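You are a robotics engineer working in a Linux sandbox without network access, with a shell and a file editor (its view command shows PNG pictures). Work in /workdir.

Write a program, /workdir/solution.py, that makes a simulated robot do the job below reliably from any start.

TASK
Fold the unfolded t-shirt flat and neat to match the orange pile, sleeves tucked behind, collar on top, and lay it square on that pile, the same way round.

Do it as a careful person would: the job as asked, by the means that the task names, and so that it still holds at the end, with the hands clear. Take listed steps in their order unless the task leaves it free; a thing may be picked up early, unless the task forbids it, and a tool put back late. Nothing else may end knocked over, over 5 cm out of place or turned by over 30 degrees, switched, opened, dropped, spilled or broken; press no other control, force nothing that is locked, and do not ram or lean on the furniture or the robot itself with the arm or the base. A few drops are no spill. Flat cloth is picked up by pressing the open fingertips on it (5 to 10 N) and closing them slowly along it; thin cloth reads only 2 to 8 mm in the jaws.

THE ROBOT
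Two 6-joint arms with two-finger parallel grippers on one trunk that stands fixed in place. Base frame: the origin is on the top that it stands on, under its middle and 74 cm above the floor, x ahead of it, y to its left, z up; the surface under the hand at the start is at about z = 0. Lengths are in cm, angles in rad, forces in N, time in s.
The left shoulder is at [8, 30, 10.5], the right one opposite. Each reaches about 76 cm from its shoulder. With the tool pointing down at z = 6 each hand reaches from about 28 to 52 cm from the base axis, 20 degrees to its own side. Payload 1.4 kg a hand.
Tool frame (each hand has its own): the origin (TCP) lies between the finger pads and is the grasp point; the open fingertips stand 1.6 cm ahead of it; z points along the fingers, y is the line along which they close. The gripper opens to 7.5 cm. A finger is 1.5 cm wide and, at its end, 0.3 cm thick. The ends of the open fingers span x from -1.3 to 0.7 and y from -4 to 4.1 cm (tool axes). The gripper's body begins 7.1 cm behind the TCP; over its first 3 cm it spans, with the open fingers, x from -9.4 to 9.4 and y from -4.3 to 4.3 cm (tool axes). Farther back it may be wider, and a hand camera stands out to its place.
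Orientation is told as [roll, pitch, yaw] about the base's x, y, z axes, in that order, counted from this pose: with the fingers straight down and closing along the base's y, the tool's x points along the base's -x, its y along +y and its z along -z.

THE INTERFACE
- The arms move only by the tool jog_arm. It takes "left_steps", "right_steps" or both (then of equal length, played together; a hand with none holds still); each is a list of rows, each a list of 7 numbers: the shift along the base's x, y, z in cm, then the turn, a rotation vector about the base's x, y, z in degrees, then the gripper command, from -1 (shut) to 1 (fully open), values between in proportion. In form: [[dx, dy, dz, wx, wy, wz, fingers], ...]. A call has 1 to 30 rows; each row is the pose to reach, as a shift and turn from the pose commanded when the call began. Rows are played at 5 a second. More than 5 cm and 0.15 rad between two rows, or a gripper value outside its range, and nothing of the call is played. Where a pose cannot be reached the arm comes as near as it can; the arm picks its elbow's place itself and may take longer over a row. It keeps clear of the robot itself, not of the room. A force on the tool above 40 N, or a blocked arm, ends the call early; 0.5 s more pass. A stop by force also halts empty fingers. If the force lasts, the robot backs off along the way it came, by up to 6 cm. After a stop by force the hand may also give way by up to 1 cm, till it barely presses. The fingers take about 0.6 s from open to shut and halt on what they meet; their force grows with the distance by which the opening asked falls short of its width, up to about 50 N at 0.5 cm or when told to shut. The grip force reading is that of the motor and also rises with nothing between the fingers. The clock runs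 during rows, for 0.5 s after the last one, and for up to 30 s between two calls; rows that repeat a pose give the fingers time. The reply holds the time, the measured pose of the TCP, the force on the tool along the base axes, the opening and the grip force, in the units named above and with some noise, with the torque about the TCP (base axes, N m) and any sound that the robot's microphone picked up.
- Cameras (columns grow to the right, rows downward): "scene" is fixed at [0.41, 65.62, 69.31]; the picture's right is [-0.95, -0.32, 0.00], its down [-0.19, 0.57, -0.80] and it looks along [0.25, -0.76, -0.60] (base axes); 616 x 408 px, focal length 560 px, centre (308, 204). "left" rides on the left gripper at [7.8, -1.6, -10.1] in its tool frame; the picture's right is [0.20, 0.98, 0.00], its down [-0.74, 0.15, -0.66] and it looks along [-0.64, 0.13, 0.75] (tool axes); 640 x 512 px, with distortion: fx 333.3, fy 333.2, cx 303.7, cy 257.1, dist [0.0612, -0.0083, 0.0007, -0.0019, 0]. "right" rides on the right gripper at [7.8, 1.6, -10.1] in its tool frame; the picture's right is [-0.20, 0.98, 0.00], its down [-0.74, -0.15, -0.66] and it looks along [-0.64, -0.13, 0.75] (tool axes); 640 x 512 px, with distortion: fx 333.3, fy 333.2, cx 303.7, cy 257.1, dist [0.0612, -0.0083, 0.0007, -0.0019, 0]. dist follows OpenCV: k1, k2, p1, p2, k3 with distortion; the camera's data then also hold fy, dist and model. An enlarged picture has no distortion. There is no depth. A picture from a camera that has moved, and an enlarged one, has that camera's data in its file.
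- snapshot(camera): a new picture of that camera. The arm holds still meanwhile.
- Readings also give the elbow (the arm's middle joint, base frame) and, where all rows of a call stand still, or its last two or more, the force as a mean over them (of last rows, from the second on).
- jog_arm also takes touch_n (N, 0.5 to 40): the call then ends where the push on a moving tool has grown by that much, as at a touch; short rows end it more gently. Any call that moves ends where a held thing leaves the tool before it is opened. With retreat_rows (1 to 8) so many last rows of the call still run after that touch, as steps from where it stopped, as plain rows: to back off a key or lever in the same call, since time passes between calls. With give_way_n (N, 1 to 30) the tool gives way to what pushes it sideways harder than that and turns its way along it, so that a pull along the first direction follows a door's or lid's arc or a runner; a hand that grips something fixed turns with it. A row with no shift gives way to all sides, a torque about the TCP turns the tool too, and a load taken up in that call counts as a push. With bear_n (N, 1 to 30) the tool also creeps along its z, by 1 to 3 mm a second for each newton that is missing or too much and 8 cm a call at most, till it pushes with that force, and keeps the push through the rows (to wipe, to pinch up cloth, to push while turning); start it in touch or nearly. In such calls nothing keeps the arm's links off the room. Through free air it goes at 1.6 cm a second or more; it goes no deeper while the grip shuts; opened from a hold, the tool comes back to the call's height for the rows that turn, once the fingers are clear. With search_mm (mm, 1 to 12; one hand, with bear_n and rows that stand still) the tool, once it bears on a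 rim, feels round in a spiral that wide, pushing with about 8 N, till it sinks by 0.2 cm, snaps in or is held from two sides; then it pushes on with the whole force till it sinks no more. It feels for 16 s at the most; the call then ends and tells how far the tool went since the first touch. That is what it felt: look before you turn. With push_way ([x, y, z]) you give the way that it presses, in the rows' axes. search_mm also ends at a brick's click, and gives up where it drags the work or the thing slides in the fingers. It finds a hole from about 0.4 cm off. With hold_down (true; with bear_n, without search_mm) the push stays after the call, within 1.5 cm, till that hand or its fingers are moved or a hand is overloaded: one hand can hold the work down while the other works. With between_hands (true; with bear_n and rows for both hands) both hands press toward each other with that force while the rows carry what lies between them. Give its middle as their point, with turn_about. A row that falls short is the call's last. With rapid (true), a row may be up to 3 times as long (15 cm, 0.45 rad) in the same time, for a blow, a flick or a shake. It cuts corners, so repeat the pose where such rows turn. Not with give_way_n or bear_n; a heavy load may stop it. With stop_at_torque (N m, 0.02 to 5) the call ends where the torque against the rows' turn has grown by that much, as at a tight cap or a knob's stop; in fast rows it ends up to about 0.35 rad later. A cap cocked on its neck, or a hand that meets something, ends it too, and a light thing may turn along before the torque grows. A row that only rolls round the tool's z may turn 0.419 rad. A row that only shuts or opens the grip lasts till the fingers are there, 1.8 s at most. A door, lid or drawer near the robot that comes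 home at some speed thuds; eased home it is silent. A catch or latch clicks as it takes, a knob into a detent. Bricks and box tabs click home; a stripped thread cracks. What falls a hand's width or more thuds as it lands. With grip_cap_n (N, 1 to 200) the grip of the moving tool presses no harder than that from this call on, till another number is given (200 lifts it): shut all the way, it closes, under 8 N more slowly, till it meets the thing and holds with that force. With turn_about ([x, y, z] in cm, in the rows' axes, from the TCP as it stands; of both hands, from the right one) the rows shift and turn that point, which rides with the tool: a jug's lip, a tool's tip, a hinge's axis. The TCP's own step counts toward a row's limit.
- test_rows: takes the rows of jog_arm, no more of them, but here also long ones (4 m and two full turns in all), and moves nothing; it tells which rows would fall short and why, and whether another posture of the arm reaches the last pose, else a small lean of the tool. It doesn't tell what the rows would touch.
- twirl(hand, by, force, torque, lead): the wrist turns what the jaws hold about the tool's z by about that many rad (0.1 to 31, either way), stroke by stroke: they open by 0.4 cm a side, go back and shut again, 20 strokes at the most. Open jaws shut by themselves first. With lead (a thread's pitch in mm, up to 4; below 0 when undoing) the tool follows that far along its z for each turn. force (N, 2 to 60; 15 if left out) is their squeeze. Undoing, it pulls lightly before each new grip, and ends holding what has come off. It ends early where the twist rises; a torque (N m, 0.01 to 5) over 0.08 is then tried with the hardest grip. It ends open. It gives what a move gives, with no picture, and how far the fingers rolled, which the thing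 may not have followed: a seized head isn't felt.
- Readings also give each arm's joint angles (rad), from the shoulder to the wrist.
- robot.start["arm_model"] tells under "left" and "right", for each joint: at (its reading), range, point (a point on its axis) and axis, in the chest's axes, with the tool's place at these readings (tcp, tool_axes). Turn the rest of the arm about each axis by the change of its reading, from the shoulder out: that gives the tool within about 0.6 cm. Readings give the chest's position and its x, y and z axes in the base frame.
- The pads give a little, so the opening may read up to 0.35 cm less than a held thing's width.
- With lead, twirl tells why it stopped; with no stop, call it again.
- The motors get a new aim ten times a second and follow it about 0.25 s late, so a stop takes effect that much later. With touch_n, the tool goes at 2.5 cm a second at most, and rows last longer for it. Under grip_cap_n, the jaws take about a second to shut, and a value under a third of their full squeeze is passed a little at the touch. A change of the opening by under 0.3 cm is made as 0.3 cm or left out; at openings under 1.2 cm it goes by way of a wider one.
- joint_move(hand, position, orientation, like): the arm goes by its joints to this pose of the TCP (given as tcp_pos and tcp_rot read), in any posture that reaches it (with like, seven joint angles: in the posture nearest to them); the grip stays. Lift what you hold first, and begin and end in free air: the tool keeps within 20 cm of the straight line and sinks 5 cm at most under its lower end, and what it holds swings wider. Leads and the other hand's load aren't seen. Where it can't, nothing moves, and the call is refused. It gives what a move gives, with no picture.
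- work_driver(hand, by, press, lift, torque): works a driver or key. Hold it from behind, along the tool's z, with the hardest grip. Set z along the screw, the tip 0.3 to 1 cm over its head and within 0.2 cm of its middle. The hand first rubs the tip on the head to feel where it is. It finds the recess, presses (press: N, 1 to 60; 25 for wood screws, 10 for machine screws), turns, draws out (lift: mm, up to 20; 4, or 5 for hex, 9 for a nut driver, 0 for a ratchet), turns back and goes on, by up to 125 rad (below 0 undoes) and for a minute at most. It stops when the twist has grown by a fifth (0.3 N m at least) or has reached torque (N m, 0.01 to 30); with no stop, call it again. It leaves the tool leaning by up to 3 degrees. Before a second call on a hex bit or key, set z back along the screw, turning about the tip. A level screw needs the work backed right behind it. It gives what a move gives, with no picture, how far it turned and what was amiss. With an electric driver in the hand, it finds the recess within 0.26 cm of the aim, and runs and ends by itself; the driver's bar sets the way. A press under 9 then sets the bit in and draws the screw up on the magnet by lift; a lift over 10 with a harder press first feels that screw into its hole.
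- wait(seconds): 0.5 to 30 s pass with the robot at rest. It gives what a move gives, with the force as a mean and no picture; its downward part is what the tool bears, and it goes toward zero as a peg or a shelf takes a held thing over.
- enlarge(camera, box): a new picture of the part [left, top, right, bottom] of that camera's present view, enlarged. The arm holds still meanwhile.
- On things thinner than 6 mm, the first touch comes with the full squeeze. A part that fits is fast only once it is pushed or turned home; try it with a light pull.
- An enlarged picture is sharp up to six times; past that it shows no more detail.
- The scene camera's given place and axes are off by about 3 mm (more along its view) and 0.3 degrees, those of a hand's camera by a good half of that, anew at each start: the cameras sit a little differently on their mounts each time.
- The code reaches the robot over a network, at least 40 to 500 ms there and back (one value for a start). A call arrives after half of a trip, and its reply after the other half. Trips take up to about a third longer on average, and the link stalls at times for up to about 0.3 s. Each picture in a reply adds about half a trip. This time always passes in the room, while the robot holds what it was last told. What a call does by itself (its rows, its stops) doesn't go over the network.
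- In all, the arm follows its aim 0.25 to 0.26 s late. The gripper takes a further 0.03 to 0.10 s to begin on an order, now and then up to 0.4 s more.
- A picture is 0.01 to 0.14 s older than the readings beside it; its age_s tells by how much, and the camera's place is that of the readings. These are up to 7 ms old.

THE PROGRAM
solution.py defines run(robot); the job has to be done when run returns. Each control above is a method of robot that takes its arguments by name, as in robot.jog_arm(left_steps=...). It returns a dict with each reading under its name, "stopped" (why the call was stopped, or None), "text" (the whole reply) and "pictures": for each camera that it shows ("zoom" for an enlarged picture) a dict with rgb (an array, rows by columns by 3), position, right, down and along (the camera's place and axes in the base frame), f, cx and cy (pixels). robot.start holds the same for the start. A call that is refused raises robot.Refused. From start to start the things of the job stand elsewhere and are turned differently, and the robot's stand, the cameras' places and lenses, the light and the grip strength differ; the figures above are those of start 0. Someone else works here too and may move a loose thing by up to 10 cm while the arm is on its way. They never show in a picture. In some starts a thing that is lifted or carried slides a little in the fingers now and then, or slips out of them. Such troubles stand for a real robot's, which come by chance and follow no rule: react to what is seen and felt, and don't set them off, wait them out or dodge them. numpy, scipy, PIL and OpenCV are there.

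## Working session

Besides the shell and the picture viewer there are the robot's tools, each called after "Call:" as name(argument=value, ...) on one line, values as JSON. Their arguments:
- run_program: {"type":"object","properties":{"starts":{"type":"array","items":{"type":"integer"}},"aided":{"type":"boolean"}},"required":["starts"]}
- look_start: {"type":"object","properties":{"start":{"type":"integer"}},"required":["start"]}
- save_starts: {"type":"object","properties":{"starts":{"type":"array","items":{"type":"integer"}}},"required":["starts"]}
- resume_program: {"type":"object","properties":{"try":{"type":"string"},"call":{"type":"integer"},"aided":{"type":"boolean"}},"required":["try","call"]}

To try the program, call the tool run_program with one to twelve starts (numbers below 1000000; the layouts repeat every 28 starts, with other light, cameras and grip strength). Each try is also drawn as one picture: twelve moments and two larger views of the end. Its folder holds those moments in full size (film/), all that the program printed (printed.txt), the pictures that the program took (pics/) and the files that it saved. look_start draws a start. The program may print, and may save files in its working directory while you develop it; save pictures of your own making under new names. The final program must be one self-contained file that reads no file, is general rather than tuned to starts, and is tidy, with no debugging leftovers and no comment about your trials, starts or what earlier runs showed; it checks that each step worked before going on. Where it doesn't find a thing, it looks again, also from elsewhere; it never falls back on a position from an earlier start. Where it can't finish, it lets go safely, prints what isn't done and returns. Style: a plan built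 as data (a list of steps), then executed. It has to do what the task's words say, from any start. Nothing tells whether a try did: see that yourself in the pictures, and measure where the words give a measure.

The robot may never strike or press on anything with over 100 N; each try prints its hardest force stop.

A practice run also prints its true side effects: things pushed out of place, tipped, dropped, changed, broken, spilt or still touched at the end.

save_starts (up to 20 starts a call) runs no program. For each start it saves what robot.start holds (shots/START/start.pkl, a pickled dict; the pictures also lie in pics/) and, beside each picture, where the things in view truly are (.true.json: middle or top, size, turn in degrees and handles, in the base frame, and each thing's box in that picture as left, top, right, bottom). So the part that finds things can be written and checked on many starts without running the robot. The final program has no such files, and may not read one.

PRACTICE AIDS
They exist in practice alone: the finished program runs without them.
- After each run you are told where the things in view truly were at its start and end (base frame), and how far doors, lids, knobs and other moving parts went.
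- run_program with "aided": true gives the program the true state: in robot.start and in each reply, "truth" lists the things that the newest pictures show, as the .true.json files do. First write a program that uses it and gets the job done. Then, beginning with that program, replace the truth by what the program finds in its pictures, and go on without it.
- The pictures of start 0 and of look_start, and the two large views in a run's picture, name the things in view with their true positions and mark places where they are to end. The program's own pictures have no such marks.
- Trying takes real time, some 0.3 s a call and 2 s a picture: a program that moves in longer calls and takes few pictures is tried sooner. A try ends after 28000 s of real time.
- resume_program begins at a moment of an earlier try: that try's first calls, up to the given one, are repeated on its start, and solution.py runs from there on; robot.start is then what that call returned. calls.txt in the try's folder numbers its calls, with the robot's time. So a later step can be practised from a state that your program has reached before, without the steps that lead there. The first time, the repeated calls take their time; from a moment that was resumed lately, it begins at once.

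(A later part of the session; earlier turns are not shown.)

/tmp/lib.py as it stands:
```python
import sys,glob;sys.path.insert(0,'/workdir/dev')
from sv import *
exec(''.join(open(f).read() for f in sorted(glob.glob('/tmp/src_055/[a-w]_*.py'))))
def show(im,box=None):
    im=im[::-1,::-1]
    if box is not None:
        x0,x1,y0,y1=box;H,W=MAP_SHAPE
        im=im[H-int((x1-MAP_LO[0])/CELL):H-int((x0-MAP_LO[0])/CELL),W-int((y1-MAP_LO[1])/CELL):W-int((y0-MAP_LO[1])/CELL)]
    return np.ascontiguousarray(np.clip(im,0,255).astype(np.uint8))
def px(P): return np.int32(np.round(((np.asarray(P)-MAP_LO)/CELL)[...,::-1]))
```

```bash
cd /workdir; cat src/e_shirt.py src/f_job.py
```

```text
# ------------------------------------------------------------------------------------------------ the shirt

# Half of the flat shirt's outline, along it from the collar and across it: neck, shoulder, sleeve, armpit and hem.
HALF = np.array([(1.5, 0), (1.1, 2.8), (0, 5.0), (4.5, 12.7), (10.0, 23.8), (17.3, 21.0), (16.5, 16.0), (42.5, 16.0),
                 (42.5, 0)])
PATTERN = np.r_[HALF, HALF[::-1] * [1, -1]]
LENGTH = 42.5
DIAGONAL = 51.0                             # from a corner of the hem to the tip of the far sleeve
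SHOULDER = np.array([5.4, 14.5])            # where a hand holds the top edge
SLEEVE = np.array([12.0, 23.0])             # where a hand holds the cuff
PRINT = np.array([15.0, 0.0])
INSET = 1.2                                 # how far inside an edge it is pinched


def edge_points(first, last):
    """Points along the pattern's outline between two of its corners, on both sides, and their inward normals."""
    points, normals = [], []
    for a, b in zip(HALF[first:last], HALF[first + 1:last + 1]):
        n = int(length(b - a)) + 1
        points += [a + (b - a) * (i + 0.5) / n for i in range(n)]
        normals += [unit(bearing(b - a) - 90)] * n
    return tuple(np.array([v, np.array(v) * [1, -1]]) for v in (points, normals))


NECK, SHOULDERS, SLEEVES, SIDES, HEM = (edge_points(*ends) for ends in ((0, 2), (2, 3), (3, 6), (6, 7), (7, 8)))


class Shirt:
    """The shirt's silhouette, and the place where the pattern of the flat shirt fits it best, if told `near` a frame."""

    def __init__(self, view, mask, near=None):
        self.view, self.mask, self.edge = view, mask, outline(mask)
        self.inset = blur(depth(mask) - depth(~mask), 0.2)
        inward = self.inward(self.edge[::4])
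        poses = np.concatenate([np.c_[self.edge[::4], inward + turn] for turn in range(-40, 41, 8)])
        poses[:, :2] -= HALF[0, 0] * unit(poses[:, 2]).T
        if near:
            strays = length(poses[:, :2] - near.middle) / 12 + np.abs(wrap(poses[:, 2] - near.heading)) / 30
            poses = poses[np.argsort(strays)[:80]]
        rng = np.random.default_rng(0)
        for keep, spread in ((30, 0.8), (10, 0.5), (5, 0.3), (3, 0.15)):
            poses = poses[np.argsort(-self.likeness(poses))[:keep]]
            poses = np.r_[poses, poses.repeat(60, 0) + rng.standard_normal((60 * keep, 3)) * [1, 1, 4] * spread]
        best = poses[np.argmax(self.likeness(poses))]
        self.frame = Box(best[:2], wrap(best[2]), (0, 0))
        self.neck, self.shoulders, self.sleeves, self.sides, self.hem = (
            self.matches(part, best[None], 1.0)[0] for part in (NECK, SHOULDERS, SLEEVES, SIDES, HEM))
        self.face_up = area(view.print & mask & (length(GRID - self.frame.outside(PRINT)) < 9)) > 4
        self.is_open = (min(self.neck) > 0.85 and min(self.shoulders) > 0.55
                        and area(mask) > (800 if max(self.sleeves) > 0.45 else 1250))

    def inward(self, points):
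        slope = [sample(self.inset, points + d) - sample(self.inset, points - d) for d in 1.5 * np.eye(2)]
        return np.degrees(np.arctan2(slope[1], slope[0]))

    def matches(self, part, poses, slack):
        """How well a part of the pattern's outline lies on the silhouette's, for each pose and either side."""
        c, s = unit(poses[:, 2])
        turn = np.array([[c, s], [-s, c]]).transpose(2, 0, 1)[:, None]
        on, within = (sample(self.inset, poses[:, None, None, :2] + p @ turn) for p in (part[0], part[0] + 1.5 * part[1]))
        return (np.exp(-0.5 * (on / slack) ** 2) * np.clip(within - on, 0, 1)).mean(2)

    def likeness(self, poses):
        weights = ((NECK, 1.5, 0.5), (SHOULDERS, 1.0, 0.7), (SLEEVES, 1.0, 1.0), (SIDES, 1.0, 1.0))
        return sum(weight * self.matches(part, poses, slack).mean(1) for part, weight, slack in weights)

    def grip(self, place, inward, inset=INSET):
        """Where, and closing which way, to pinch the edge that lies near a place of the pattern."""
        line = self.frame.outside(place + np.arange(-4, 4, 0.2)[:, None] * unit(inward))
        return line[np.argmin(np.abs(sample(self.inset, line) - inset))], self.frame.heading + inward

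    def bare_shoulder(self, side):
        """The place of the pattern at which to hold a shoulder, clear of a sleeve that is turned over onto it."""
        along, across = self.frame.inside(self.edge).T
        across = np.clip(max(side * across[along < 18]) - 8.5, 11.5, SHOULDER[1])
        return np.array([np.interp(across, HALF[2:5, 1], HALF[2:5, 0]), side * across])

    def tip(self, point, inset=1.5):
        """Where, and closing which way, to pinch a tip of the silhouette."""
        cells = GRID[self.mask]
        inward = bearing(cells[length(cells - point) < 4.0].mean(0) - point)
        return point + inset * unit(inward), inward

    def farthest(self, origin):
        return self.edge[np.argmax(length(self.edge - origin))]

    def span(self, level, axis=0):
        """Where the silhouette begins and ends on a line across the shirt or, with axis 1, along it."""
        steps = np.arange(-30, 55, 0.1)
        lines = np.stack(np.broadcast_arrays(level + np.array([[-1.0], [0.0], [1.0]]), steps)[::1 - 2 * axis], -1)
        inside = sample(self.inset, self.frame.outside(lines)).mean(0) > 0
        if not inside.any():
            raise Trouble("the shirt does not have its shape")
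        return steps[inside][[0, -1]]


# ------------------------------------------------------------------------------------------------ the job

WIDTH = 17.4                                # to which the sides are folded in; the last fold spreads them again
CUFF, SKIRT = 15.0, 37.0                    # how far below the collar the sleeves and the sides are taken to fold them in
NAPE = 7.0                                  # about how far from the middle the collar end is taken
BITE = 4.2                                  # the opening for that: enough to catch the folded-in shoulders too
SHEAR = 1.2                                 # how far the lower half stays behind when the folded shirt is drawn leftward
PACK_HEIGHT = 2.5
PATIENCE = 2400.0                           # after that many seconds, a fold is no longer undone for small flaws


class Job:
    """The steps of the job. Each looks whether it has worked, and raises Trouble if not."""

    def __init__(self, robot):
        self.arms = Arms(robot)
        self.table = Table(self.arms)
        self.where = self.shirt = self.flat = self.pack = None
        self.held_at, self.grasps, self.missed = FOOT[LEFT][:2], 0, []

    def require(self, good, passable, trouble):
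        if not (good or passable and self.arms.last["time"] > PATIENCE):
            raise Trouble(trouble)

    def look(self, z=0.6, near=None):
        try:
            found = self.table.find_shirt(self.where, z)
        except Trouble:
            found = self.table.find_shirt(Box((38, 20), 0, (60, 110)).cells(), z)
        self.shirt = Shirt(*found, near)
        self.where = grown(self.shirt.mask, 2.0)
        return self.shirt

    def survey(self):
        self.where = length(GRID - self.table.survey()) < 15

    def find_pile(self):
        self.table.find_pile()

    def take_out(self):
        """Takes the shirt from the tub, reaching a little deeper each time, unless it lies on the table already."""
        arms = self.arms
        cells = GRID[self.look(6.0).mask]
        if np.mean(sample(self.table.clearance, cells) > 3.5) > 0.2:
            return
        middle, z = cells.mean(0), max(5.0 - 1.2 * self.grasps, 2.5)
        self.grasps += 1
        with arms.heedless():
            arms.hover({LEFT: arms.grasp_plan(LEFT, at(middle, z), 90 + bearing(middle - FOOT[LEFT][:2]))[2]}, 6.5, 10.0)
            arms.open([LEFT], 0)
            arms.shift([LEFT], UP * 12)
        if not arms.holds(LEFT):
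            raise Trouble("the grasp caught nothing")
        self.trail(40.0)

    def trail(self, lift=20.0):
        """Lifts the shirt with the left hand and lays it out in a line, lowest point first."""
        arms = self.arms
        line = self.table.place([(s, t) for s in range(0, 56, 5) for t in (-9, 9)],
                                [([RIGHT], (3, 0), 56), ([LEFT], (-3, 0), 58), ([LEFT], (53, 0), 56)], range(75, 106, 5))
        start, bend, end = line.outside([(-5, 0), (15, 0), (54, 0)])
        up, down = [at(arms.tip(LEFT), lift), at(start, DIAGONAL + 1)], [at(bend, DIAGONAL - 10), at(end, 2.5)]
        arms.carry([{LEFT: arms.swung(LEFT, p)} for p in up], 20.0, hold=3, stiff=LOOSE)
        self.held_at, self.where = end, Box(line.outside((27, 0)), line.heading, (62, 26)).cells()
        arms.carry([{LEFT: arms.swung(LEFT, p)} for p in down], 18.0, stiff=LOOSE)
        arms.let_go([LEFT], gap=4.5)

    def ends(self):
        """The end of the trailed shirt that hung lowest, and the other one."""
        lowest = self.shirt.farthest(self.held_at)
        return lowest, self.shirt.farthest(lowest)

    def next_hold(self):
        """Where to take the shirt next. An open one comes to lie face down if taken by the sleeve that is then left."""
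        shirt, edge = self.shirt, self.shirt.edge
        point = shirt.frame.outside(SLEEVE * [1, -1 if shirt.face_up else 1]) if shirt.is_open else self.ends()[0]
        edge = edge[(sample(self.table.clearance, edge) > 3.5) & (length(edge - FOOT[LEFT][:2]) < 61)]
        for near in edge[np.argsort(length(edge - point))][::10]:
            place, close = shirt.tip(near)
            untried = all(length(place - missed) > 4 for missed in self.missed)
            if untried and self.arms.grasp_plan(LEFT, at(place, 1.2), close)[1] < 0.7:
                return place, close
        raise Trouble("no edge of the shirt lies clear on the table")

    def draw_out(self):
        """Hangs the shirt from its lowest point until it lies stretched from a sleeve to a corner of the hem."""
        self.look()
        for enough in (44.5, 44.5, 44.5, 43, 43):
            hold = self.next_hold()
            self.missed.append(hold[0])
            self.arms.pinch({LEFT: hold}, 4.0)
            self.missed.clear()
            self.trail()
            self.look()
            if length(np.subtract(*self.ends())) > enough:
                return
        raise Trouble("the shirt stays bunched")

    def lay(self, frame, width, drop):
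        """Lifts the edge that both hands hold, stretches it, and lays the shirt out along the frame's heading."""
        arms = self.arms
        (left, _), (right, _) = poses = [arms.pose(h) for h in HANDS]
        now, was = (left + right)[:2] / 2, bearing(left - right)
        turn = wrap(frame.heading + 90 - was, 180)

        def key(middle, z, done=1.0):
            across = unit(was + done * turn) * width / 2
            return {h: (at(middle + SIDE[h] * across, z), turned(R, UP, done * turn)) for h, (_, R) in zip(HANDS, poses)}

        start, stiff = frame.outside((drop, 0)), HINGED if width < 35 else LOOSE
        up = [key(now, 8, 0), key((2 * now + start) / 3, drop * 0.6, 0.5), key((now + 2 * start) / 3, drop + 6),
              key(start, drop + 2)]
        down = [key(start + t * (frame.middle - start), drop + 2 - (drop - 0.5) * t ** 1.2) for t in (0.25, 0.5, 0.75, 1)]
        arms.carry(up, 18.0, hold=3, stiff=stiff)
        arms.carry(down, 15.0, stiff=stiff)
        self.held_at = frame.outside((-100, 0))
        arms.let_go(HANDS, gap=4.0)
        arms.park(RIGHT)

    def spread(self):
        """Lays the shirt down by its two ends, which opens its top part."""
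        spots = {h: self.shirt.tip(p) for h, p in zip((RIGHT, LEFT), sorted(self.ends(), key=lambda p: p[1]))}
        frame = self.table.place([(0, -27), (0, 0), (0, 27), (15, -18), (15, 18), (29, -12), (29, 0), (29, 12)],
                                 [([RIGHT], (1, 24), 56), ([LEFT], (1, 24), 60), ([LEFT], (1, -24), 56),
                                  ([LEFT], (28, -8), 56), ([RIGHT], (28, 8), 56)], range(165, 196, 5))
        if sample(self.table.clearance, np.array([place for place, _ in spots.values()])).min() < 3.5:
            raise Trouble("an end of the shirt does not lie clear on the table")
        self.arms.pinch(spots, 4.0)
        self.where = Box(frame.outside((13, 0)), frame.heading, (38, 58)).cells()
        self.lay(frame, length(spots[LEFT][0] - spots[RIGHT][0]), 30.0)
        shirt = self.look()
        if not shirt.is_open:
            self.held_at = frame.outside((-100, 60 if area(shirt.view.print & shirt.mask) > 4 else -60))
            raise Trouble("the shirt did not fall open")
        if shirt.face_up:
            raise Trouble("the shirt lies face up")

    def lay_flat(self):
        """Holds the shirt up by its shoulders and lays it face down, with the collar toward the robot."""
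        frame = self.table.place(np.concatenate([part[0].reshape(-1, 2)[::3] for part in (NECK, SLEEVES, SIDES, HEM)]),
                                 [([RIGHT], (2, -NAPE), 58), ([LEFT], (2, NAPE), 58), ([LEFT], SHOULDER, 58),
                                  ([RIGHT], SHOULDER * [1, -1], 60), ([RIGHT], (LENGTH, -SHOULDER[1]), 70),
                                  ([RIGHT], (30, -NAPE), 67), ([LEFT], (SKIRT, 15), 58), (HANDS, (SKIRT, -15), 58)],
                                 range(-35, 16, 5))
        held = SHOULDER[0] + INSET
        for passes in range(3):
            places = {h: SHOULDER * [1, SIDE[h]] if passes else self.shirt.bare_shoulder(SIDE[h]) for h in HANDS}
            self.arms.pinch({h: (*self.shirt.grip(p, 0, 1.4), (frame.outside(p), frame.heading))
                             for h, p in places.items()}, 3.2)
            width = max(length(self.arms.tip(LEFT) - self.arms.tip(RIGHT)), length(places[LEFT] - places[RIGHT]) - 0.7)
            middle = (held, (places[LEFT] + places[RIGHT])[1] / 2)
            self.where = grown(filled(frame.outside(PATTERN)), 2.0)
            self.lay(Box(frame.outside(middle), frame.heading, (0, 0)), width + 0.8, LENGTH - held)
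            shirt = self.look(near=frame)
            if shirt.face_up or area(shirt.mask) < 1150:
                raise Trouble("the shirt does not lie open and face down")
            self.flat = shirt.frame
            body = filled(shirt.frame.outside(PATTERN)) & (shirt.frame.inside(GRID)[..., 0] > 19)
            missing, sleeve = area(body & ~grown(shirt.mask, 2.0)), np.abs(shirt.span(CUFF - 2)).min()
            if shirt.is_open and missing < 12 and sleeve > 17.3:
                return
        self.require(False, shirt.is_open and missing < 40, "the shirt does not lie flat")

    def flip(self, side, level, travel, ahead, rise, height):
        """Pinches a side's edge at a level of the shirt, turns it over like a page, and lets go of it farther in."""
        arms, frame = self.arms, self.shirt.frame
        held = edge = max(side * self.shirt.span(level))
        while held > edge - 5 and sample(self.table.clearance, frame.outside([(level, side * (held - INSET))])) < 4.5:
            held -= 0.3
        start, end = frame.outside([(level, side * (held - INSET)), (level + ahead, side * (2 * edge - travel - held + INSET))])
        way = bearing(end - start)
        h = min(HANDS, key=lambda h: max(length(p - FOOT[h][:2]) for p in (start, end)) + 8 * (h == RIGHT))
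        if h == RIGHT:
            arms.park(LEFT)
        arms.pinch({h: (start, way)}, 3.0)
        R, keys = arms.pose(h)[1], []
        for angle in np.linspace(0, np.pi, 7)[1:]:
            t = (1 - np.cos(angle)) / 2
            z = 0.5 + (height - 0.5) * t + rise * length(end - start) / 2 * np.sin(angle)
            keys.append({h: (at(start + t * (end - start), z), turned(R, at(unit(way + 90), 0), 40 * t))})
        arms.carry(keys, 10.0, hold=1)
        arms.open([h], 3.5)
        tip, R = arms.pose(h)
        arms.carry([{h: (tip + at(unit(way) * ahead, up), R)} for ahead, up in ((2, 2), (3, 8))])
        if h == RIGHT:
            arms.park(RIGHT)
        shirt = self.look(near=frame)
        shirt.frame = Box(shirt.frame.middle, self.flat.heading, (0, 0))
        return max(side * shirt.span(level))

    def fold_hem(self, side):
        """Folds the lower part of one side onto the back. A flap of less than 6 cm would spring open again."""
        for _ in range(2):
            edge = max(side * self.shirt.span(SKIRT))
            if self.flip(side, SKIRT, 2 * np.clip(edge - WIDTH / 2, 6.3, 7.5), 0.0, 0.8, 1.8) < WIDTH / 2 + 3:
                return
        raise Trouble("the side does not stay folded in")

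    def fold_sleeve(self, side, last):
        """Folds a sleeve onto the back, allowing for what is crumpled of it; the last one to the shirt's width."""
        far, edge = np.sort(side * self.shirt.span(CUFF))
        fold = WIDTH / 2 + last * np.clip(far + WIDTH / 2, -1, 1)
        lies_free = sample(self.table.clearance, self.shirt.frame.outside([(CUFF, side * edge)]))[0] > 3
        travel = 2 * (edge - fold) + 0.5 + 0.8 * np.clip(22 - edge, 0, 4) * lies_free
        if self.flip(side, CUFF, travel, -1.8, 0.6, 2.0 + 0.8 * last) > fold + 3:
            raise Trouble("the sleeve did not stay folded in")

    def check_strip(self):
        spans = np.array([self.shirt.span(level) for level in range(7, 38, 3)])
        widths, bend = spans[:, 1] - spans[:, 0], np.abs(spans.mean(1) - spans.mean()).max()
        self.require(widths.max() < WIDTH + 3 and widths[:6].mean() > WIDTH - 1.7 and bend < 2.0,
                     widths.max() < WIDTH + 5, "the folded sides are not straight")

    def hem_ahead(self, strip):
        """How far along the strip its hem lies, as the hands see it while they hold the collar above it."""
        steps, ends, slants = np.arange(26, 48, CELL), [], []
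        lines = strip.outside(np.stack(np.broadcast_arrays(steps, np.arange(-7, 7.5)[:, None]), -1))
        for p in map(self.table.snapshot, HANDS):
            orange, wood, clear = (sample(m, lines) > 0.5 for m in p.from_above(p.orange, p.wood, p.clear, z=0.8))
            for line, edge in zip(lines, (orange & clear)[:, :-8] & ~orange[:, 1:-7] & (wood & clear)[:, 8:]):
                if edge.any():
                    ends.append(steps[np.flatnonzero(edge)[-1]])
                    slants.append(length(line[np.flatnonzero(edge)[-1]] - p.eye[:2]) / p.eye[2])
        return float(np.median(np.array(ends)[np.argsort(slants)[:15]])) if len(ends) > 2 else None

    def fold_in_half(self):
        """Carries the collar end over to the hem with both hands. Lifting it draws the hem nearer."""
        arms, shirt = self.arms, self.shirt
        box = Box.around(shirt.mask, shirt.frame.heading)
        strip = shirt.frame = Box(box.outside((box.inside(shirt.frame.middle)[0], 0)), box.heading, (0, 0))
        right, left = shirt.span(6.0)
        across = {h: (left + right) / 2 + SIDE[h] * max((left - right) / 2 - 2.2, 6.5) for h in HANDS}
        held = np.mean([shirt.span(t, 1)[0] for t in across.values()]) + BITE / 2
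        arms.pinch({h: (strip.outside((held, across[h])), strip.heading) for h in HANDS}, BITE)
        was = {h: arms.pose(h)[1] for h in HANDS}

        def key(ahead, z, aside=-SHEAR):
            return {h: (at(strip.outside((ahead, across[h] + 0.3 * SIDE[h] + aside)), z), was[h]) for h in HANDS}

        arms.carry([key(held + s, z, 0.0) for s, z in ((0, 3), (2, 12), (5, 20), (16, 17))], 10.0, 2, HINGED)
        end = (self.hem_ahead(strip) or shirt.span(0, 1)[1] - 5.5) - held + 2.8
        arms.carry([key(end - 10, 13), key(end - 2.5, 7), key(end, 2.5)], 8.0, hold=1, stiff=HINGED)
        arms.open(HANDS, 3.0)
        arms.carry([key(end + 4.5, 3), key(end + 4, 12)], 10.0, stiff=HINGED)
        arms.park(RIGHT)
        self.pack = Box(strip.outside((end + held - 7, 0)), strip.heading, (22, WIDTH))

    def check_pack(self):
        view, mask = self.table.find_stack(self.pack, PACK_HEIGHT, self.table.pile.cells(3.0))
        self.pack, self.where = Box.around(mask, self.pack.heading), grown(mask, 2.0)
        flaws = self.table.flaws(self.pack, view, mask)
        self.require(not flaws, "print" not in flaws, "the folded shirt is wrong in its " + " and ".join(flaws))

    def stack(self):
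        """Draws the folded shirt onto the pile by a corner of its fold, which leads the way."""
        arms, pack, pile = self.arms, self.pack, self.table.pile
        corner, ahead = (pack.size / 2 - 2.3) * [-1, 1], max((pack.size[0] - pile.size[0]) / 2, 0.3)
        start, goal, turn = pack.outside(corner), pile.outside(corner + [ahead, 0]), wrap(pile.heading + 3 - pack.heading)
        self.held_at = start
        arms.pinch({LEFT: (start, pack.heading + 50, (goal, pile.heading + 50))}, 4.5, 0.5)
        R, bend, keys = arms.pose(LEFT)[1], pile.outside((15.0, -8.5)), []
        for t in np.linspace(0, 1, 12)[1:]:
            point = (1 - t) ** 3 * start + 3 * t * (1 - t) * bend + t ** 3 * goal
            off_pile = length(np.maximum(np.abs(pile.inside(point)) - pile.size / 2, 0))
            z = min(np.interp(off_pile, [1, 11], [10, 3]), 6 + 0.45 * length(goal - point))
            keys.append({LEFT: (at(point, z), turned(R, UP, turn * min(1, 2 * t)))})
        try:
            arms.carry(keys, 9.0, hold=1)
        finally:
            self.held_at = arms.tip(LEFT)[:2]
        arms.spread_out([LEFT], 5.2)

    def check_stack(self):
        """Measures how far the shirt overhangs the pile, and so also how much of the pile it leaves bare."""
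        pack, pile = self.pack, self.table.pile
        view, mask = self.table.find_stack(pile, PILE_HEIGHT + 1.3)
        both = Box.around(mask, pile.heading)
        overhang = (np.abs(pile.inside(outline(mask))) - pile.size / 2).max()
        bare = (both.size - pack.size).max()
        flaws = self.table.flaws(both, view, mask, 0.7) + ["place"] * int(max(overhang, bare) > 2.1)
        self.require(not flaws, True, "the shirt on the pile is wrong in its " + " and ".join(flaws))
        print(f"The shirt, {pack.size[0]:.1f} by {pack.size[1]:.1f} cm, lies on the pile of {pile.size[0]:.1f} by "
              f"{pile.size[1]:.1f} cm and overhangs it by {overhang:.1f} cm at most.")
        if flaws:
            print("Not done: the shirt on the pile is still wrong in its", " and ".join(flaws))

    def take_back(self):
        """Takes the shirt off the pile again, by the place where it was last held."""
        on_pile = (np.abs(self.table.pile.inside(self.held_at)) < self.table.pile.size / 2 + 4).all()
        if on_pile:
            self.arms.pinch({LEFT: (self.held_at, self.table.pile.heading + 50)}, 4.5, PILE_HEIGHT + 0.5)
            self.trail(45.0)
            self.table.find_pile()
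```

```bash
cd /workdir; cat src/g_plan.py src/x_dev.py; cat /tmp/e6.py; cat mk.sh; ls runs | tail -8
```

```text
# ------------------------------------------------------------------------------------------------ the plan

Step = namedtuple("Step", "name action arguments back_to remedy", defaults=((), "draw it out", None))

PLAN = [
    Step("survey the table", Job.survey, back_to="survey the table"),
    Step("take the shirt out of the tub", Job.take_out, back_to="take the shirt out of the tub"),
    Step("draw it out", Job.draw_out, back_to="take the shirt out of the tub"),
    Step("spread it by its ends", Job.spread),
    Step("lay it flat, face down", Job.lay_flat),
    Step("fold the left side in", Job.fold_hem, (1,)),
    Step("fold the left sleeve in", Job.fold_sleeve, (1, False)),
    Step("fold the right side in", Job.fold_hem, (-1,)),
    Step("fold the right sleeve in", Job.fold_sleeve, (-1, True)),
    Step("check that the sides are straight", Job.check_strip),
    Step("fold it in half", Job.fold_in_half),
    Step("find the pile", Job.find_pile, back_to="find the pile"),
    Step("check that it is neat", Job.check_pack),
    Step("lay it on the pile", Job.stack, remedy=Job.take_back),
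    Step("check that it lies square on the pile", Job.check_stack, remedy=Job.take_back),
]
MOST_SETBACKS, LATEST = 25, 3600.0


def attempt(job, name, action, *arguments):
    """Does one action. If it fails, tells why and lets go of what the hands hold."""
    try:
        action(job, *arguments)
        return True
    except (Trouble, job.arms.robot.Refused, ValueError, IndexError) as trouble:
        print(f"{job.arms.last['time']:.0f} s, {name}: {trouble}")
        job.arms.release()
        return False


def run(robot):
    job, names = Job(robot), [step.name for step in PLAN]
    index = setbacks = 0
    while index < len(PLAN):
        step = PLAN[index]
        if attempt(job, step.name, step.action, *step.arguments):
            index += 1
            continue
        setbacks += 1
        if setbacks > MOST_SETBACKS or job.arms.last["time"] > LATEST:
            print("Not done:", "; ".join(names[index:]))
            return
        if step.remedy:
            attempt(job, "take it back", step.remedy)
        index = names.index(step.back_to)

import time, pickle, traceback
def log(*a):
    with open('log.txt','a') as f: print(*a,file=f)
_jog=Arms.jog
def jog(self,rows,**o):
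    t=time.time();t0=self.last['time'];aim={h:np.array(self.last[h+'_tcp_pos'])+r[-1][:3] for h,r in rows.items()}
    _jog(self,rows,**o)
    for h in rows: log(f"t={self.last['time']} real {time.time()-t:.0f}/{self.last['time']-t0:.1f}",h[0],'tip',self.tip(h).round(1),'err',(self.last[h+'_tcp_pos']-aim[h]).round(1),'q',self.joints(h).round(2),'F',self.last[h+'_force'],'gap',self.last[h+'_finger_gap'],self.last[h+'_grip_force'])
    extra=[l for l in self.last['text'].split('\n') if not l.startswith(('left_','right_','time','chest','left joints','right joints','hardest','stops so'))]
    if extra: log('   >>',extra)
Arms.jog=jog
L_,R_=HANDS
A=lambda *v:np.array(v,float)
TRUTH={};NV=[0]
_snap=Table.snapshot
def snapshot(self,h):
    rb=self.arms.robot
    class W:
        def snapshot(s,camera):
            r=rb.snapshot(camera=camera)
            for t in r.get('truth',[]): TRUTH[t['name']]=t
            return r
    self.arms.robot=W()
    try: p=_snap(self,h)
    finally: self.arms.robot=rb
    if self.grain: log('   align',(p.arm.pose(p.q,p.error)[0]-p.arm.pose(p.q)[0]).round(1),'eye',p.eye.round(0))
    return p
Table.snapshot=snapshot
def keep(tag,view,mask,frame=None,box=None):
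    NV[0]+=1;t=TRUTH.get('orange t-shirt',{})
    log('   KEEP',NV[0],tag,{k:t.get(k) for k in ('own_corners','neck','lies_open','top_z')})
    pickle.dump(dict(tag=tag,rgb=cv2.imencode('.png',np.uint8(view.rgb.clip(0,255)))[1],mask=np.packbits(mask),print=np.packbits(view.print),truth=dict(TRUTH),lines=([(frame.outside(PATTERN),(0,255,255))] if frame else [])+([(box.corners()[[0,1,2,3,0]],(0,255,255))] if box else [])),open(f'view{NV[0]:02d}.pkl','wb'))
_mr=Table.map_room
def map_room(self,*m): self._maps=m;_mr(self,*m)
Table.map_room=map_room
def save_state(j):
    T=j.table;pickle.dump(dict(err={h:j.arms.arm[h].error for h in HANDS},grain=(T.grain.total.astype(np.float16),T.grain.count.astype(np.uint8)),maps=[np.packbits(m) for m in T._maps],walls=j.arms.walls,pile=(T.pile.middle,T.pile.heading,T.pile.size)),open('state.pkl','wb'))
def resumed(robot,state):
    import base64,zlib
    if isinstance(state,dict): state=state[min(state,key=lambda t:abs(t-robot.start.get('time',0)))]
    d=pickle.loads(zlib.decompress(base64.b85decode(state)))
    j=Job(robot);a=j.arms;T=j.table;a.last=robot.wait(seconds=0.5)
    a.gap={h:(0 if a.last[h+'_finger_gap']<1.2 else a.last[h+'_finger_gap']) for h in HANDS}
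    for h in HANDS: a.arm[h].error=np.array(d['err'][h])
    G=T.grain=Grain([]);G.count=np.frombuffer(d['known'],np.uint8).reshape(MAP_SHAPE).astype(np.float32);G.total=np.frombuffer(d['mean'],np.int8).reshape(MAP_SHAPE).astype(np.float32)/200;G.mean,G.known=G.total.copy(),G.count.copy()
    T.pile=Box(*d['pile']);T.map_room(*[np.frombuffer(d.get(k,d['free']),np.uint8).reshape(MAP_SHAPE)>0 for k in ('free','above')])
    return j
def zoom(a,box=(290,0,470,170)): a.robot.enlarge(camera='scene',box=list(box))
_cal=calibrate
def calibrate(arms,scenes,pictures):
    out=[]
    for p in scenes+pictures:
        d=dict(p.data);d['png']=cv2.imencode('.png',d.pop('rgb'))[1];k=p.arm.h if p.arm else 'scene';out.append(dict(kind=k,pic=d,q={k:p.q}))
    pickle.dump(out,open('survey.pkl','wb'))
    return _cal(arms,scenes,pictures)
STEP=['']
_look=Job.look
def look(self,z=0.6,near=None):
    s=_look(self,z,near);keep(STEP[0],s.view,s.mask,s.frame)
    log('   fit',s.frame.middle.round(1),round(s.frame.heading),*[np.round(x,2) for x in (s.neck,s.shoulders,s.sleeves,s.sides,s.hem)],'up',s.face_up,'open',s.is_open,round(area(s.mask)))
    if STEP[0] in('fold_sleeve','fold_hem','lay_flat') and s.is_open|(STEP[0]!='lay_flat'): 
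        try: log('   spans',np.array([s.span(l) for l in (6,12.5,14.5,20,26,32,38.5)]).T.round(1).tolist())
        except Trouble: pass
    return s
Job.look=look
_hem=Job.hem_ahead
def hem_ahead(self,strip):
    r=_hem(self,strip);log('   hem',r);return r
Job.hem_ahead=hem_ahead
_fs=Table.find_stack
def find_stack(self,guess,height,apart_from=None):
    v,m=_fs(self,guess,height,apart_from);b=Box.around(m,guess.heading);pr=v.print&m
    if STEP[0]!='find_pile': keep(STEP[0],v,m,box=self.pile if STEP[0]=='check_stack' else b)
    log('   stack',b.middle.round(1),round(b.heading),b.size.round(1),'fill',round(area(m&b.cells())/b.size.prod(),2),'print',round(area(pr)),pr.any() and b.inside(GRID[pr].mean(0)).round(1),'rel',self.pile.inside(b.middle).round(1));return v,m
Table.find_stack=find_stack
_att=attempt
def attempt(job,name,action,*a):
    STEP[0]=action.__name__;log('STEP',STEP[0],a,job.arms.last['time'])
    def act(job,*a):
        try: action(job,*a)
        except Exception as e: log('TROUBLE',STEP[0],repr(e),'line',[f.name for f in traceback.extract_tb(e.__traceback__)][2:]);raise
    r=_att(job,name,act,*a)
    if r and STEP[0]=='survey': save_state(job)
    return r
def steps(j,first,last=None):
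    N=[s.action.__name__ for s in PLAN]
    for s in PLAN[N.index(first):(len(N)-N[::-1].index(last) if last else None)]:
        if not attempt(j,s.name,s.action,*s.arguments): return False
    return True
LATEST=1150
_req=Job.require
def require(self,good,passable,trouble):
    if STEP[0]!='check_strip' or not passable: return _req(self,good,passable,trouble)
    if not good: log('   WOULD REJECT',trouble)
Job.require=require
#!/bin/bash
# usage: mk.sh < experiment.py
cd /workdir; cat src/[a-w]_*.py src/x_dev.py - > solution.py
056_start87
056_start90
056_start92
056_start93
056_start95
056_start96
056_start98
056_start99
```

```bash
cd /workdir; python /tmp/a6.py 056 | cut -c1-260; cat /tmp/a7.py; cat dev/kp.py; cat dev/dry.py
```

```text
00: Ss29 sh45 => [4] no n0.77 sh0.74 sl0.66 848
    SH50 => [7] OPEN/up n0.99 sh0.81 sl0.67 943
    sh43 hN42 NH46 => [12] no n0.91 sh0.47 sl0.32 890
    h.45 => [15] OPEN/up n0.98 sh0.86 sl0.46 872
    SH48 => [18] OPEN/up n0.99 sh0.81 sl0.78 882
    sh44 h.47 => [22] no n0.83 sh0.56 sl0.37 746
    sh50 => [25] no n0.78 sh0.84 sl0.77 1058
    sh48 => [28] OPEN n0.97 sh0.94 sl0.52 861
    FLAT
02: .s27 sh48 => [4] no n0.96 sh0.54 sl0.51 1029
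    SH50 => [7] no/up n0.56 sh0.68 sl0.70 929
    NH42 HS51 => [11] OPEN n0.99 sh0.92 sl0.71 977
    FLAT ..33 .H46 => [22] no n0.99 sh0.08 sl0.50 478
    .S44 .H46 => [26] OPEN/up n0.99 sh0.89 sl0.53 888
    sh49 => [29] OPEN n0.98 sh0.77 sl0.62 939
    FLAT FLAT FLAT
03: .s24 sS47 => [4] no n0.79 sh0.34 sl0.13 1064
    h.44 sh47 => [8] no n0.96 sh0.26 sl0.37 727
    SH48 => [11] no n0.89 sh0.24 sl0.62 740
    sh47 => [14] OPEN n0.97 sh0.94 sl0.67 894
    FLAT
08: .s31 sS46 => [4] no n0.89 sh0.44 sl0.08 1039
    h.44 .h48 => [8] no n0.82 sh0.77 sl0.26 739
    H.33 .S34 Ss45 => [13] no n0.87 sh0.51 sl0.12 1002
    HN47 => [16] no n0.85 sh0.77 sl0.21 825
    SH49 => [19] no n0.98 sh0.46 sl0.74 827
    sh47 => [22] no n0.86 sh0.81 sl0.60 732
    SH50 => [25] no n0.96 sh0.60 sl0.80 753
    sh48 => [28] no n0.97 sh0.41 sl0.66 790
    SH48 => [31] no n0.99 sh0.96 sl0.74 779
87: .s25 sh45 => [4] OPEN n0.98 sh0.95 sl0.61 859
    FLAT FLAT .S33 Ss48 => [16] no n0.96 sh0.35 sl0.01 1046
    H.49 => [19] no n0.99 sh0.44 sl0.53 832
    .h42 .N43 Nh45 => [24] no n0.94 sh0.25 sl0.51 722
    .s40 sh46 => [28] OPEN n0.94 sh0.89 sl0.73 1012
    FLAT
90: .s31 sS46 => [4] no n0.85 sh0.36 sl0.09 996
    .N44 Nh46 => [8] no n0.83 sh0.06 sl0.51 839
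    H.47 => [11] no n0.83 sh0.47 sl0.20 822
    SH48 => [14] OPEN/up n0.98 sh0.95 sl0.64 891
    sh48 => [17] OPEN n0.90 sh0.75 sl0.75 851
    FLAT FLAT FLAT HS49 => [23] OPEN n0.96 sh0.72 sl0.57 1011
    FLAT
92: .s26 sS44 SH50 => [5] OPEN/up n0.98 sh0.94 sl0.69 1045
    sh49 => [8] OPEN n0.98 sh0.78 sl0.56 956
    FLAT .H48 => [17] no/up n0.94 sh0.43 sl0.14 788
    SH51 => [20] OPEN/up n0.99 sh0.59 sl0.59 801
    sh47 => [23] no n0.55 sh0.76 sl0.67 799
    SH49 => [26] no n0.95 sh0.72 sl0.84 713
    sh46 => [29] OPEN n0.96 sh0.94 sl0.64 956
    FLAT
93: .s24 sh44 hs46 => [5] no n0.79 sh0.25 sl0.78 749
    .h44 hs50 => [9] OPEN/up n0.99 sh0.83 sl0.68 1075
    sS49 => [12] no/up n0.77 sh0.33 sl0.09 1144
    HS49 => [15] OPEN n0.93 sh0.88 sl0.73 866
    FLAT .S31 .H48 => [26] OPEN/up n0.98 sh0.92 sl0.68 954
    sh50 => [29] no n0.96 sh0.42 sl0.61 804
    SH49 => [32] no n0.98 sh0.88 sl0.79 634
95: .s28 sS43 SH49 => [5] OPEN/up n0.99 sh0.90 sl0.70 1021
    .S42 SH47 => [9] no n0.77 sh0.00 sl0.75 643
    sh48 => [12] no n0.81 sh0.71 sl0.54 890
    sh49 => [15] OPEN n0.94 sh0.82 sl0.66 902
    FLAT FLAT .H46 => [25] no/up n0.84 sh0.70 sl0.52 750
    .h44 hs48 => [29] OPEN/up n0.96 sh0.89 sl0.58 920
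96: .s26 sS41 SH47 => [5] OPEN/up n0.98 sh0.97 sl0.69 886
    sh50 => [8] OPEN n0.96 sh0.89 sl0.72 875
    FLAT .S29 ..18 SH37 HS48 => [22] no n0.88 sh0.09 sl0.67 596
    .H39 .N43 .H45 => [27] no n0.92 sh0.72 sl0.39 728
    hs47 => [30] no/up n0.97 sh0.45 sl0.75 915
98: .s29 sh48 => [4] OPEN n0.98 sh0.91 sl0.78 1108
    FLAT .S35 Ss48 => [15] no n0.95 sh0.37 sl0.00 1065
    ..45 => [18] no n0.93 sh0.10 sl0.47 852
    SH49 => [21] OPEN/up n0.98 sh0.90 sl0.54 906
    sh45 => [24] OPEN n0.97 sh0.62 sl0.65 1026
    FLAT
99: .s29 sh50 => [4] OPEN n0.99 sh0.93 sl0.79 1115
    FLAT ..15
import sys;sys.path.insert(0,'/workdir/dev')
from kv import *
I=[];N=[]
for a in sys.argv[3:]:
    r,s,k=a.split(':')
    for i in map(int,k.split(',')):
        d=load(f'/workdir/runs/{r}_start{s}/view{i:02d}.pkl')
        c=GRID[d['mask']];m=(c.min(0)+c.max(0))/2
        g=d['rgb'].astype(np.float32);g=g*200/np.percentile(g[d['mask']][:,0],90);d['rgb']=np.uint8((g+.8*(g-blur(g,1.2))).clip(0,255))
        x=np.clip(m[0],15,50);I.append(draw(d,True,(x-23,x+23,m[1]-29,m[1]+29)));N.append(d['name'][4:]+' '+d['tag'])
sheet(I,int(sys.argv[1]),int(sys.argv[2]),labels=N)
# kp.py cols width RUN:start:first-last ...  (bigger sheets, rotated upright, contrast raised)
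import sys;sys.path.insert(0,'/workdir/dev')
from kv import *
I=[];N=[]
for a in sys.argv[3:]:
    r,s,k=a.split(':');ks=[]
    for part in k.split(','):
        lo,_,hi=part.partition('-');ks+=range(int(lo),int(hi or lo)+1)
    for i in ks:
        f=f'/workdir/runs/{r}_start{s}/view{i:02d}.pkl'
        try: d=load(f)
        except FileNotFoundError: continue
        c=GRID[d['mask']];m=(c.min(0)+c.max(0))/2;h=max((c.max(0)-c.min(0)).max()/2+2.5,17);x=np.clip(m[0],h-7.8,73.8-h)
        g=d['rgb'].astype(np.float32);g=g*200/np.percentile(g[d['mask']][:,0],90);d['rgb']=np.uint8((g+.8*(g-blur(g,1.2))).clip(0,255))
        I.append(draw(d,True,(x-h,x+h,m[1]-h,m[1]+h)));N.append(d['name'][4:]+' '+d['tag'])
W=int(sys.argv[2]);sheet([cv2.resize(i,(W,W),interpolation=cv2.INTER_CUBIC) for i in I],int(sys.argv[1]),W,labels=N)
# planning dry run on all layouts with an ideal shirt
import sys;sys.path.insert(0,'/workdir/dev')
from lib import *
from layouts import things
import time
OFF=lambda s:10 if s in (1,7,9,17,26) else 20 if s in (2,5,13,15,16,18,24) else 0
PILE={3:(22.1,62.1),6:(18.4,72.7),8:(17.7,74.2),9:(18.6,53.1),11:(18.7,74),12:(17.8,69.3),14:(17.5,70),15:(19.1,52.3),16:(26.4,42.1),18:(26.3,40.8),19:(17.8,72.4),24:(18.6,54.5),5:(26.3,40.1),7:(21.9,50.7),17:(21.8,50.8)}
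class Rb:
    class Refused(Exception):pass
    start={'time':0}
class V: pass
def make(s,seed=0):
    rng=np.random.default_rng(seed+s);o=OFF(s);T=things(s)
    j=Job(Rb());a=j.arms;a.q={h:np.array([0,.435,1.265,1.447,0,0]) for h in HANDS};a.joints=lambda h:a.q[h]
    for h in HANDS: a.arm[h].error=rng.standard_normal(ERRORS)@arm_error_spread(a.arm[h])*0.7
    tubs=[Box(t['centre'][:2],t['yaw'],t['size'][:2]) for k,t in T.items() if 'laundry' in k]+[Box((43.3,-24.5-o),-90,(28,16.6)),Box((43.3,87.5-o),-90,(22,16.6))]
    j.tubs=tubs;j.table.pile=Box(PILE.get(s,(22,62-o)),rng.uniform(-15,20),(21.2,18))
    top=filled(np.array([(-7,-40-o),(73.5,-40-o),(73.5,100),(-7,100)],float))
    for y in (30,-30): top&=length(GRID-(3,y))>11
    above=top.copy()
    for t in tubs: above&=~t.cells()
    j.table.map_room(above&~j.table.pile.cells(1),above)
    j.out=[];j.step=''
    def play(paths,speed,hold=0,**k):
        ways={h:np.vstack([a.q[h],Q]) for h,Q in paths.items()};n=len(next(iter(ways.values())))
        for t in np.linspace(0,n-1,6*(n-1)+1):
            for h,Q in ways.items(): a.q[h]=np.array([np.interp(t,np.arange(n),q) for q in Q.T])
            B={h:a.balls(h) for h in HANDS}
            for h in ways:
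                b=B[h][1:];d=min((np.hypot(length(np.maximum(np.abs(t.inside(b[:,:2]))-t.size/2,0)),np.maximum(b[:,2]-7,0))-RADII[1:]).min() for t in tubs)
                j.worst['tub']=min(j.worst['tub'],d)
            j.worst['arm']=min(j.worst['arm'],(length(B[LEFT][:,None]-B[RIGHT])-RADII[:,None]-RADII).min())
        return True
    a.play=play;a.jog=lambda *x,**k:None;a.holds=lambda h:a.gap[h]==0
    r=a.route
    def route(keys,start=None,stiff=FIRM):
        p,w=r(keys,start,stiff);j.worst['route']=max(j.worst['route'],w)
        for h in p:
            R=a.arm[h].pose(p[h][-1])[1];j.worst['turn']=max(j.worst['turn'],np.degrees(np.arccos(min(1,R[:,2]@keys[-1][h][1][:,2]))))
        return p,w
    a.route=route
    hv=a.hover
    def hover(P,*x):
        for h,q in P.items():
            R=a.arm[h].pose(q)[1];j.worst['tilt']=max(j.worst['tilt'],np.degrees(np.arccos(-R[2,2])));j.worst['unlevel']=max(j.worst['unlevel'],abs(np.degrees(np.arcsin(R[2,1]))))
        hv(P,*x)
    a.hover=hover
    return j
def do(j,name,f,*x):
    j.worst=dict(tub=99,arm=99,route=0,turn=0,tilt=0,unlevel=0);e=''
    try: f(*x)
    except Trouble as t: e=str(t)
    w=j.worst;bad=e or w['tub']<1 or w['arm']<1.5 or w['route']>1.5 or w['unlevel']>3 or w['tilt']>38
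    if bad or VERB: j.out.append(f"   {name} {e} "+' '.join(f'{k}={v:.1f}' for k,v in w.items()))
def synth(poly,frame):
    v=V();v.print=np.zeros(MAP_SHAPE,bool);s=Shirt(v,filled(frame.outside(poly)),frame);return s
def run1(s):
    j=make(s);a=j.arms;F=[];pl=j.table.place
    def place(*x): F.append(pl(*x));return F[-1]
    j.table.place=place
    rng=np.random.default_rng(s)
    j.worst=dict(tub=99,arm=99,route=0,turn=0,tilt=0,unlevel=0)
    a.park(RIGHT);a.go(LEFT,at(j.tubs[0].middle,18),90)
    do(j,'trail',j.trail,40.0);line=F[-1]
    for k in (0,52): do(j,f'pinch{k}',lambda:(a.pinch({LEFT:(line.outside((k,0)),line.heading)},4.0),j.trail()))
    class S: pass
    j.shirt=S();j.ends=lambda:list(line.outside([(0,0),(49,0)]));j.shirt.tip=lambda p:(p,bearing(line.outside((25,0))-p))
    def look(z=0,near=None):
        q=S();q.is_open=True;q.face_up=False;return q
    j.look=look;j.shirt.face_up=False
    do(j,'spread',j.spread);sp=F[-1]
    # open shirt after the spread: collar away from held line
    fr=Box(sp.outside((14,12)),sp.heading-50+180+100,(0,0));fr=Box(*GEO(sp),(0,0))
    j.shirt=synth(PATTERN,fr)
    def look(z=0,near=None):
        j.shirt=synth(PATTERN,Box(F[-1].middle+rng.normal(0,.7,2),F[-1].heading+rng.normal(0,2),(0,0)));return j.shirt
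    j.look=look;do(j,'lay_flat',j.lay_flat);fl=F[-1];f0=j.shirt.frame;j.flat=f0
    lim=[30,30]
    def shape(i,sleeve):
        def look(z=0,near=None):
            P=PATTERN.copy();sd=np.sign(P[:,1]);side=(1,-1)[i]
            m=(sd==side)&((P[:,0]>30)|sleeve)|((sd==1)&(i==1));P[m,1]=np.clip(P[m,1],-8.7,8.7)
            j.shirt=synth(P,f0);j.shirt.frame=f0;return j.shirt
        return look
    for i,side in enumerate((1,-1)):
        j.look=shape(i,False);do(j,f'hem{side}',j.flip,side,SKIRT,14.6,0,.8,1.8)
        j.look=shape(i,True);do(j,f'sleeve{side}',j.fold_sleeve,side,i==1)
    j.hem_ahead=lambda s:None
    do(j,'half',j.fold_in_half)
    if j.pack: do(j,'stack',j.stack)
    f=lambda b:f'{b.middle.round().tolist()} {b.heading}'
    cl=sample(j.table.clearance,fl.outside(PATTERN)).min()
    print(s,OFF(s),'line',f(line),'spread',f(sp),'flat',f(fl),f"cl {cl:.1f} at {PATTERN[np.argmin(sample(j.table.clearance,fl.outside(PATTERN)))]}");print(*j.out,sep='\n',end='\n' if j.out else '',flush=True)
KIND=[0]
GEO=lambda sp:(sp.outside((19,-14)),sp.heading+130) if KIND[0]==0 else (sp.outside((23,14)),sp.heading-147)
VERB=False
if __name__=='__main__':
    for s in map(int,sys.argv[1:]): KIND[0]=s%2;run1(s)
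```

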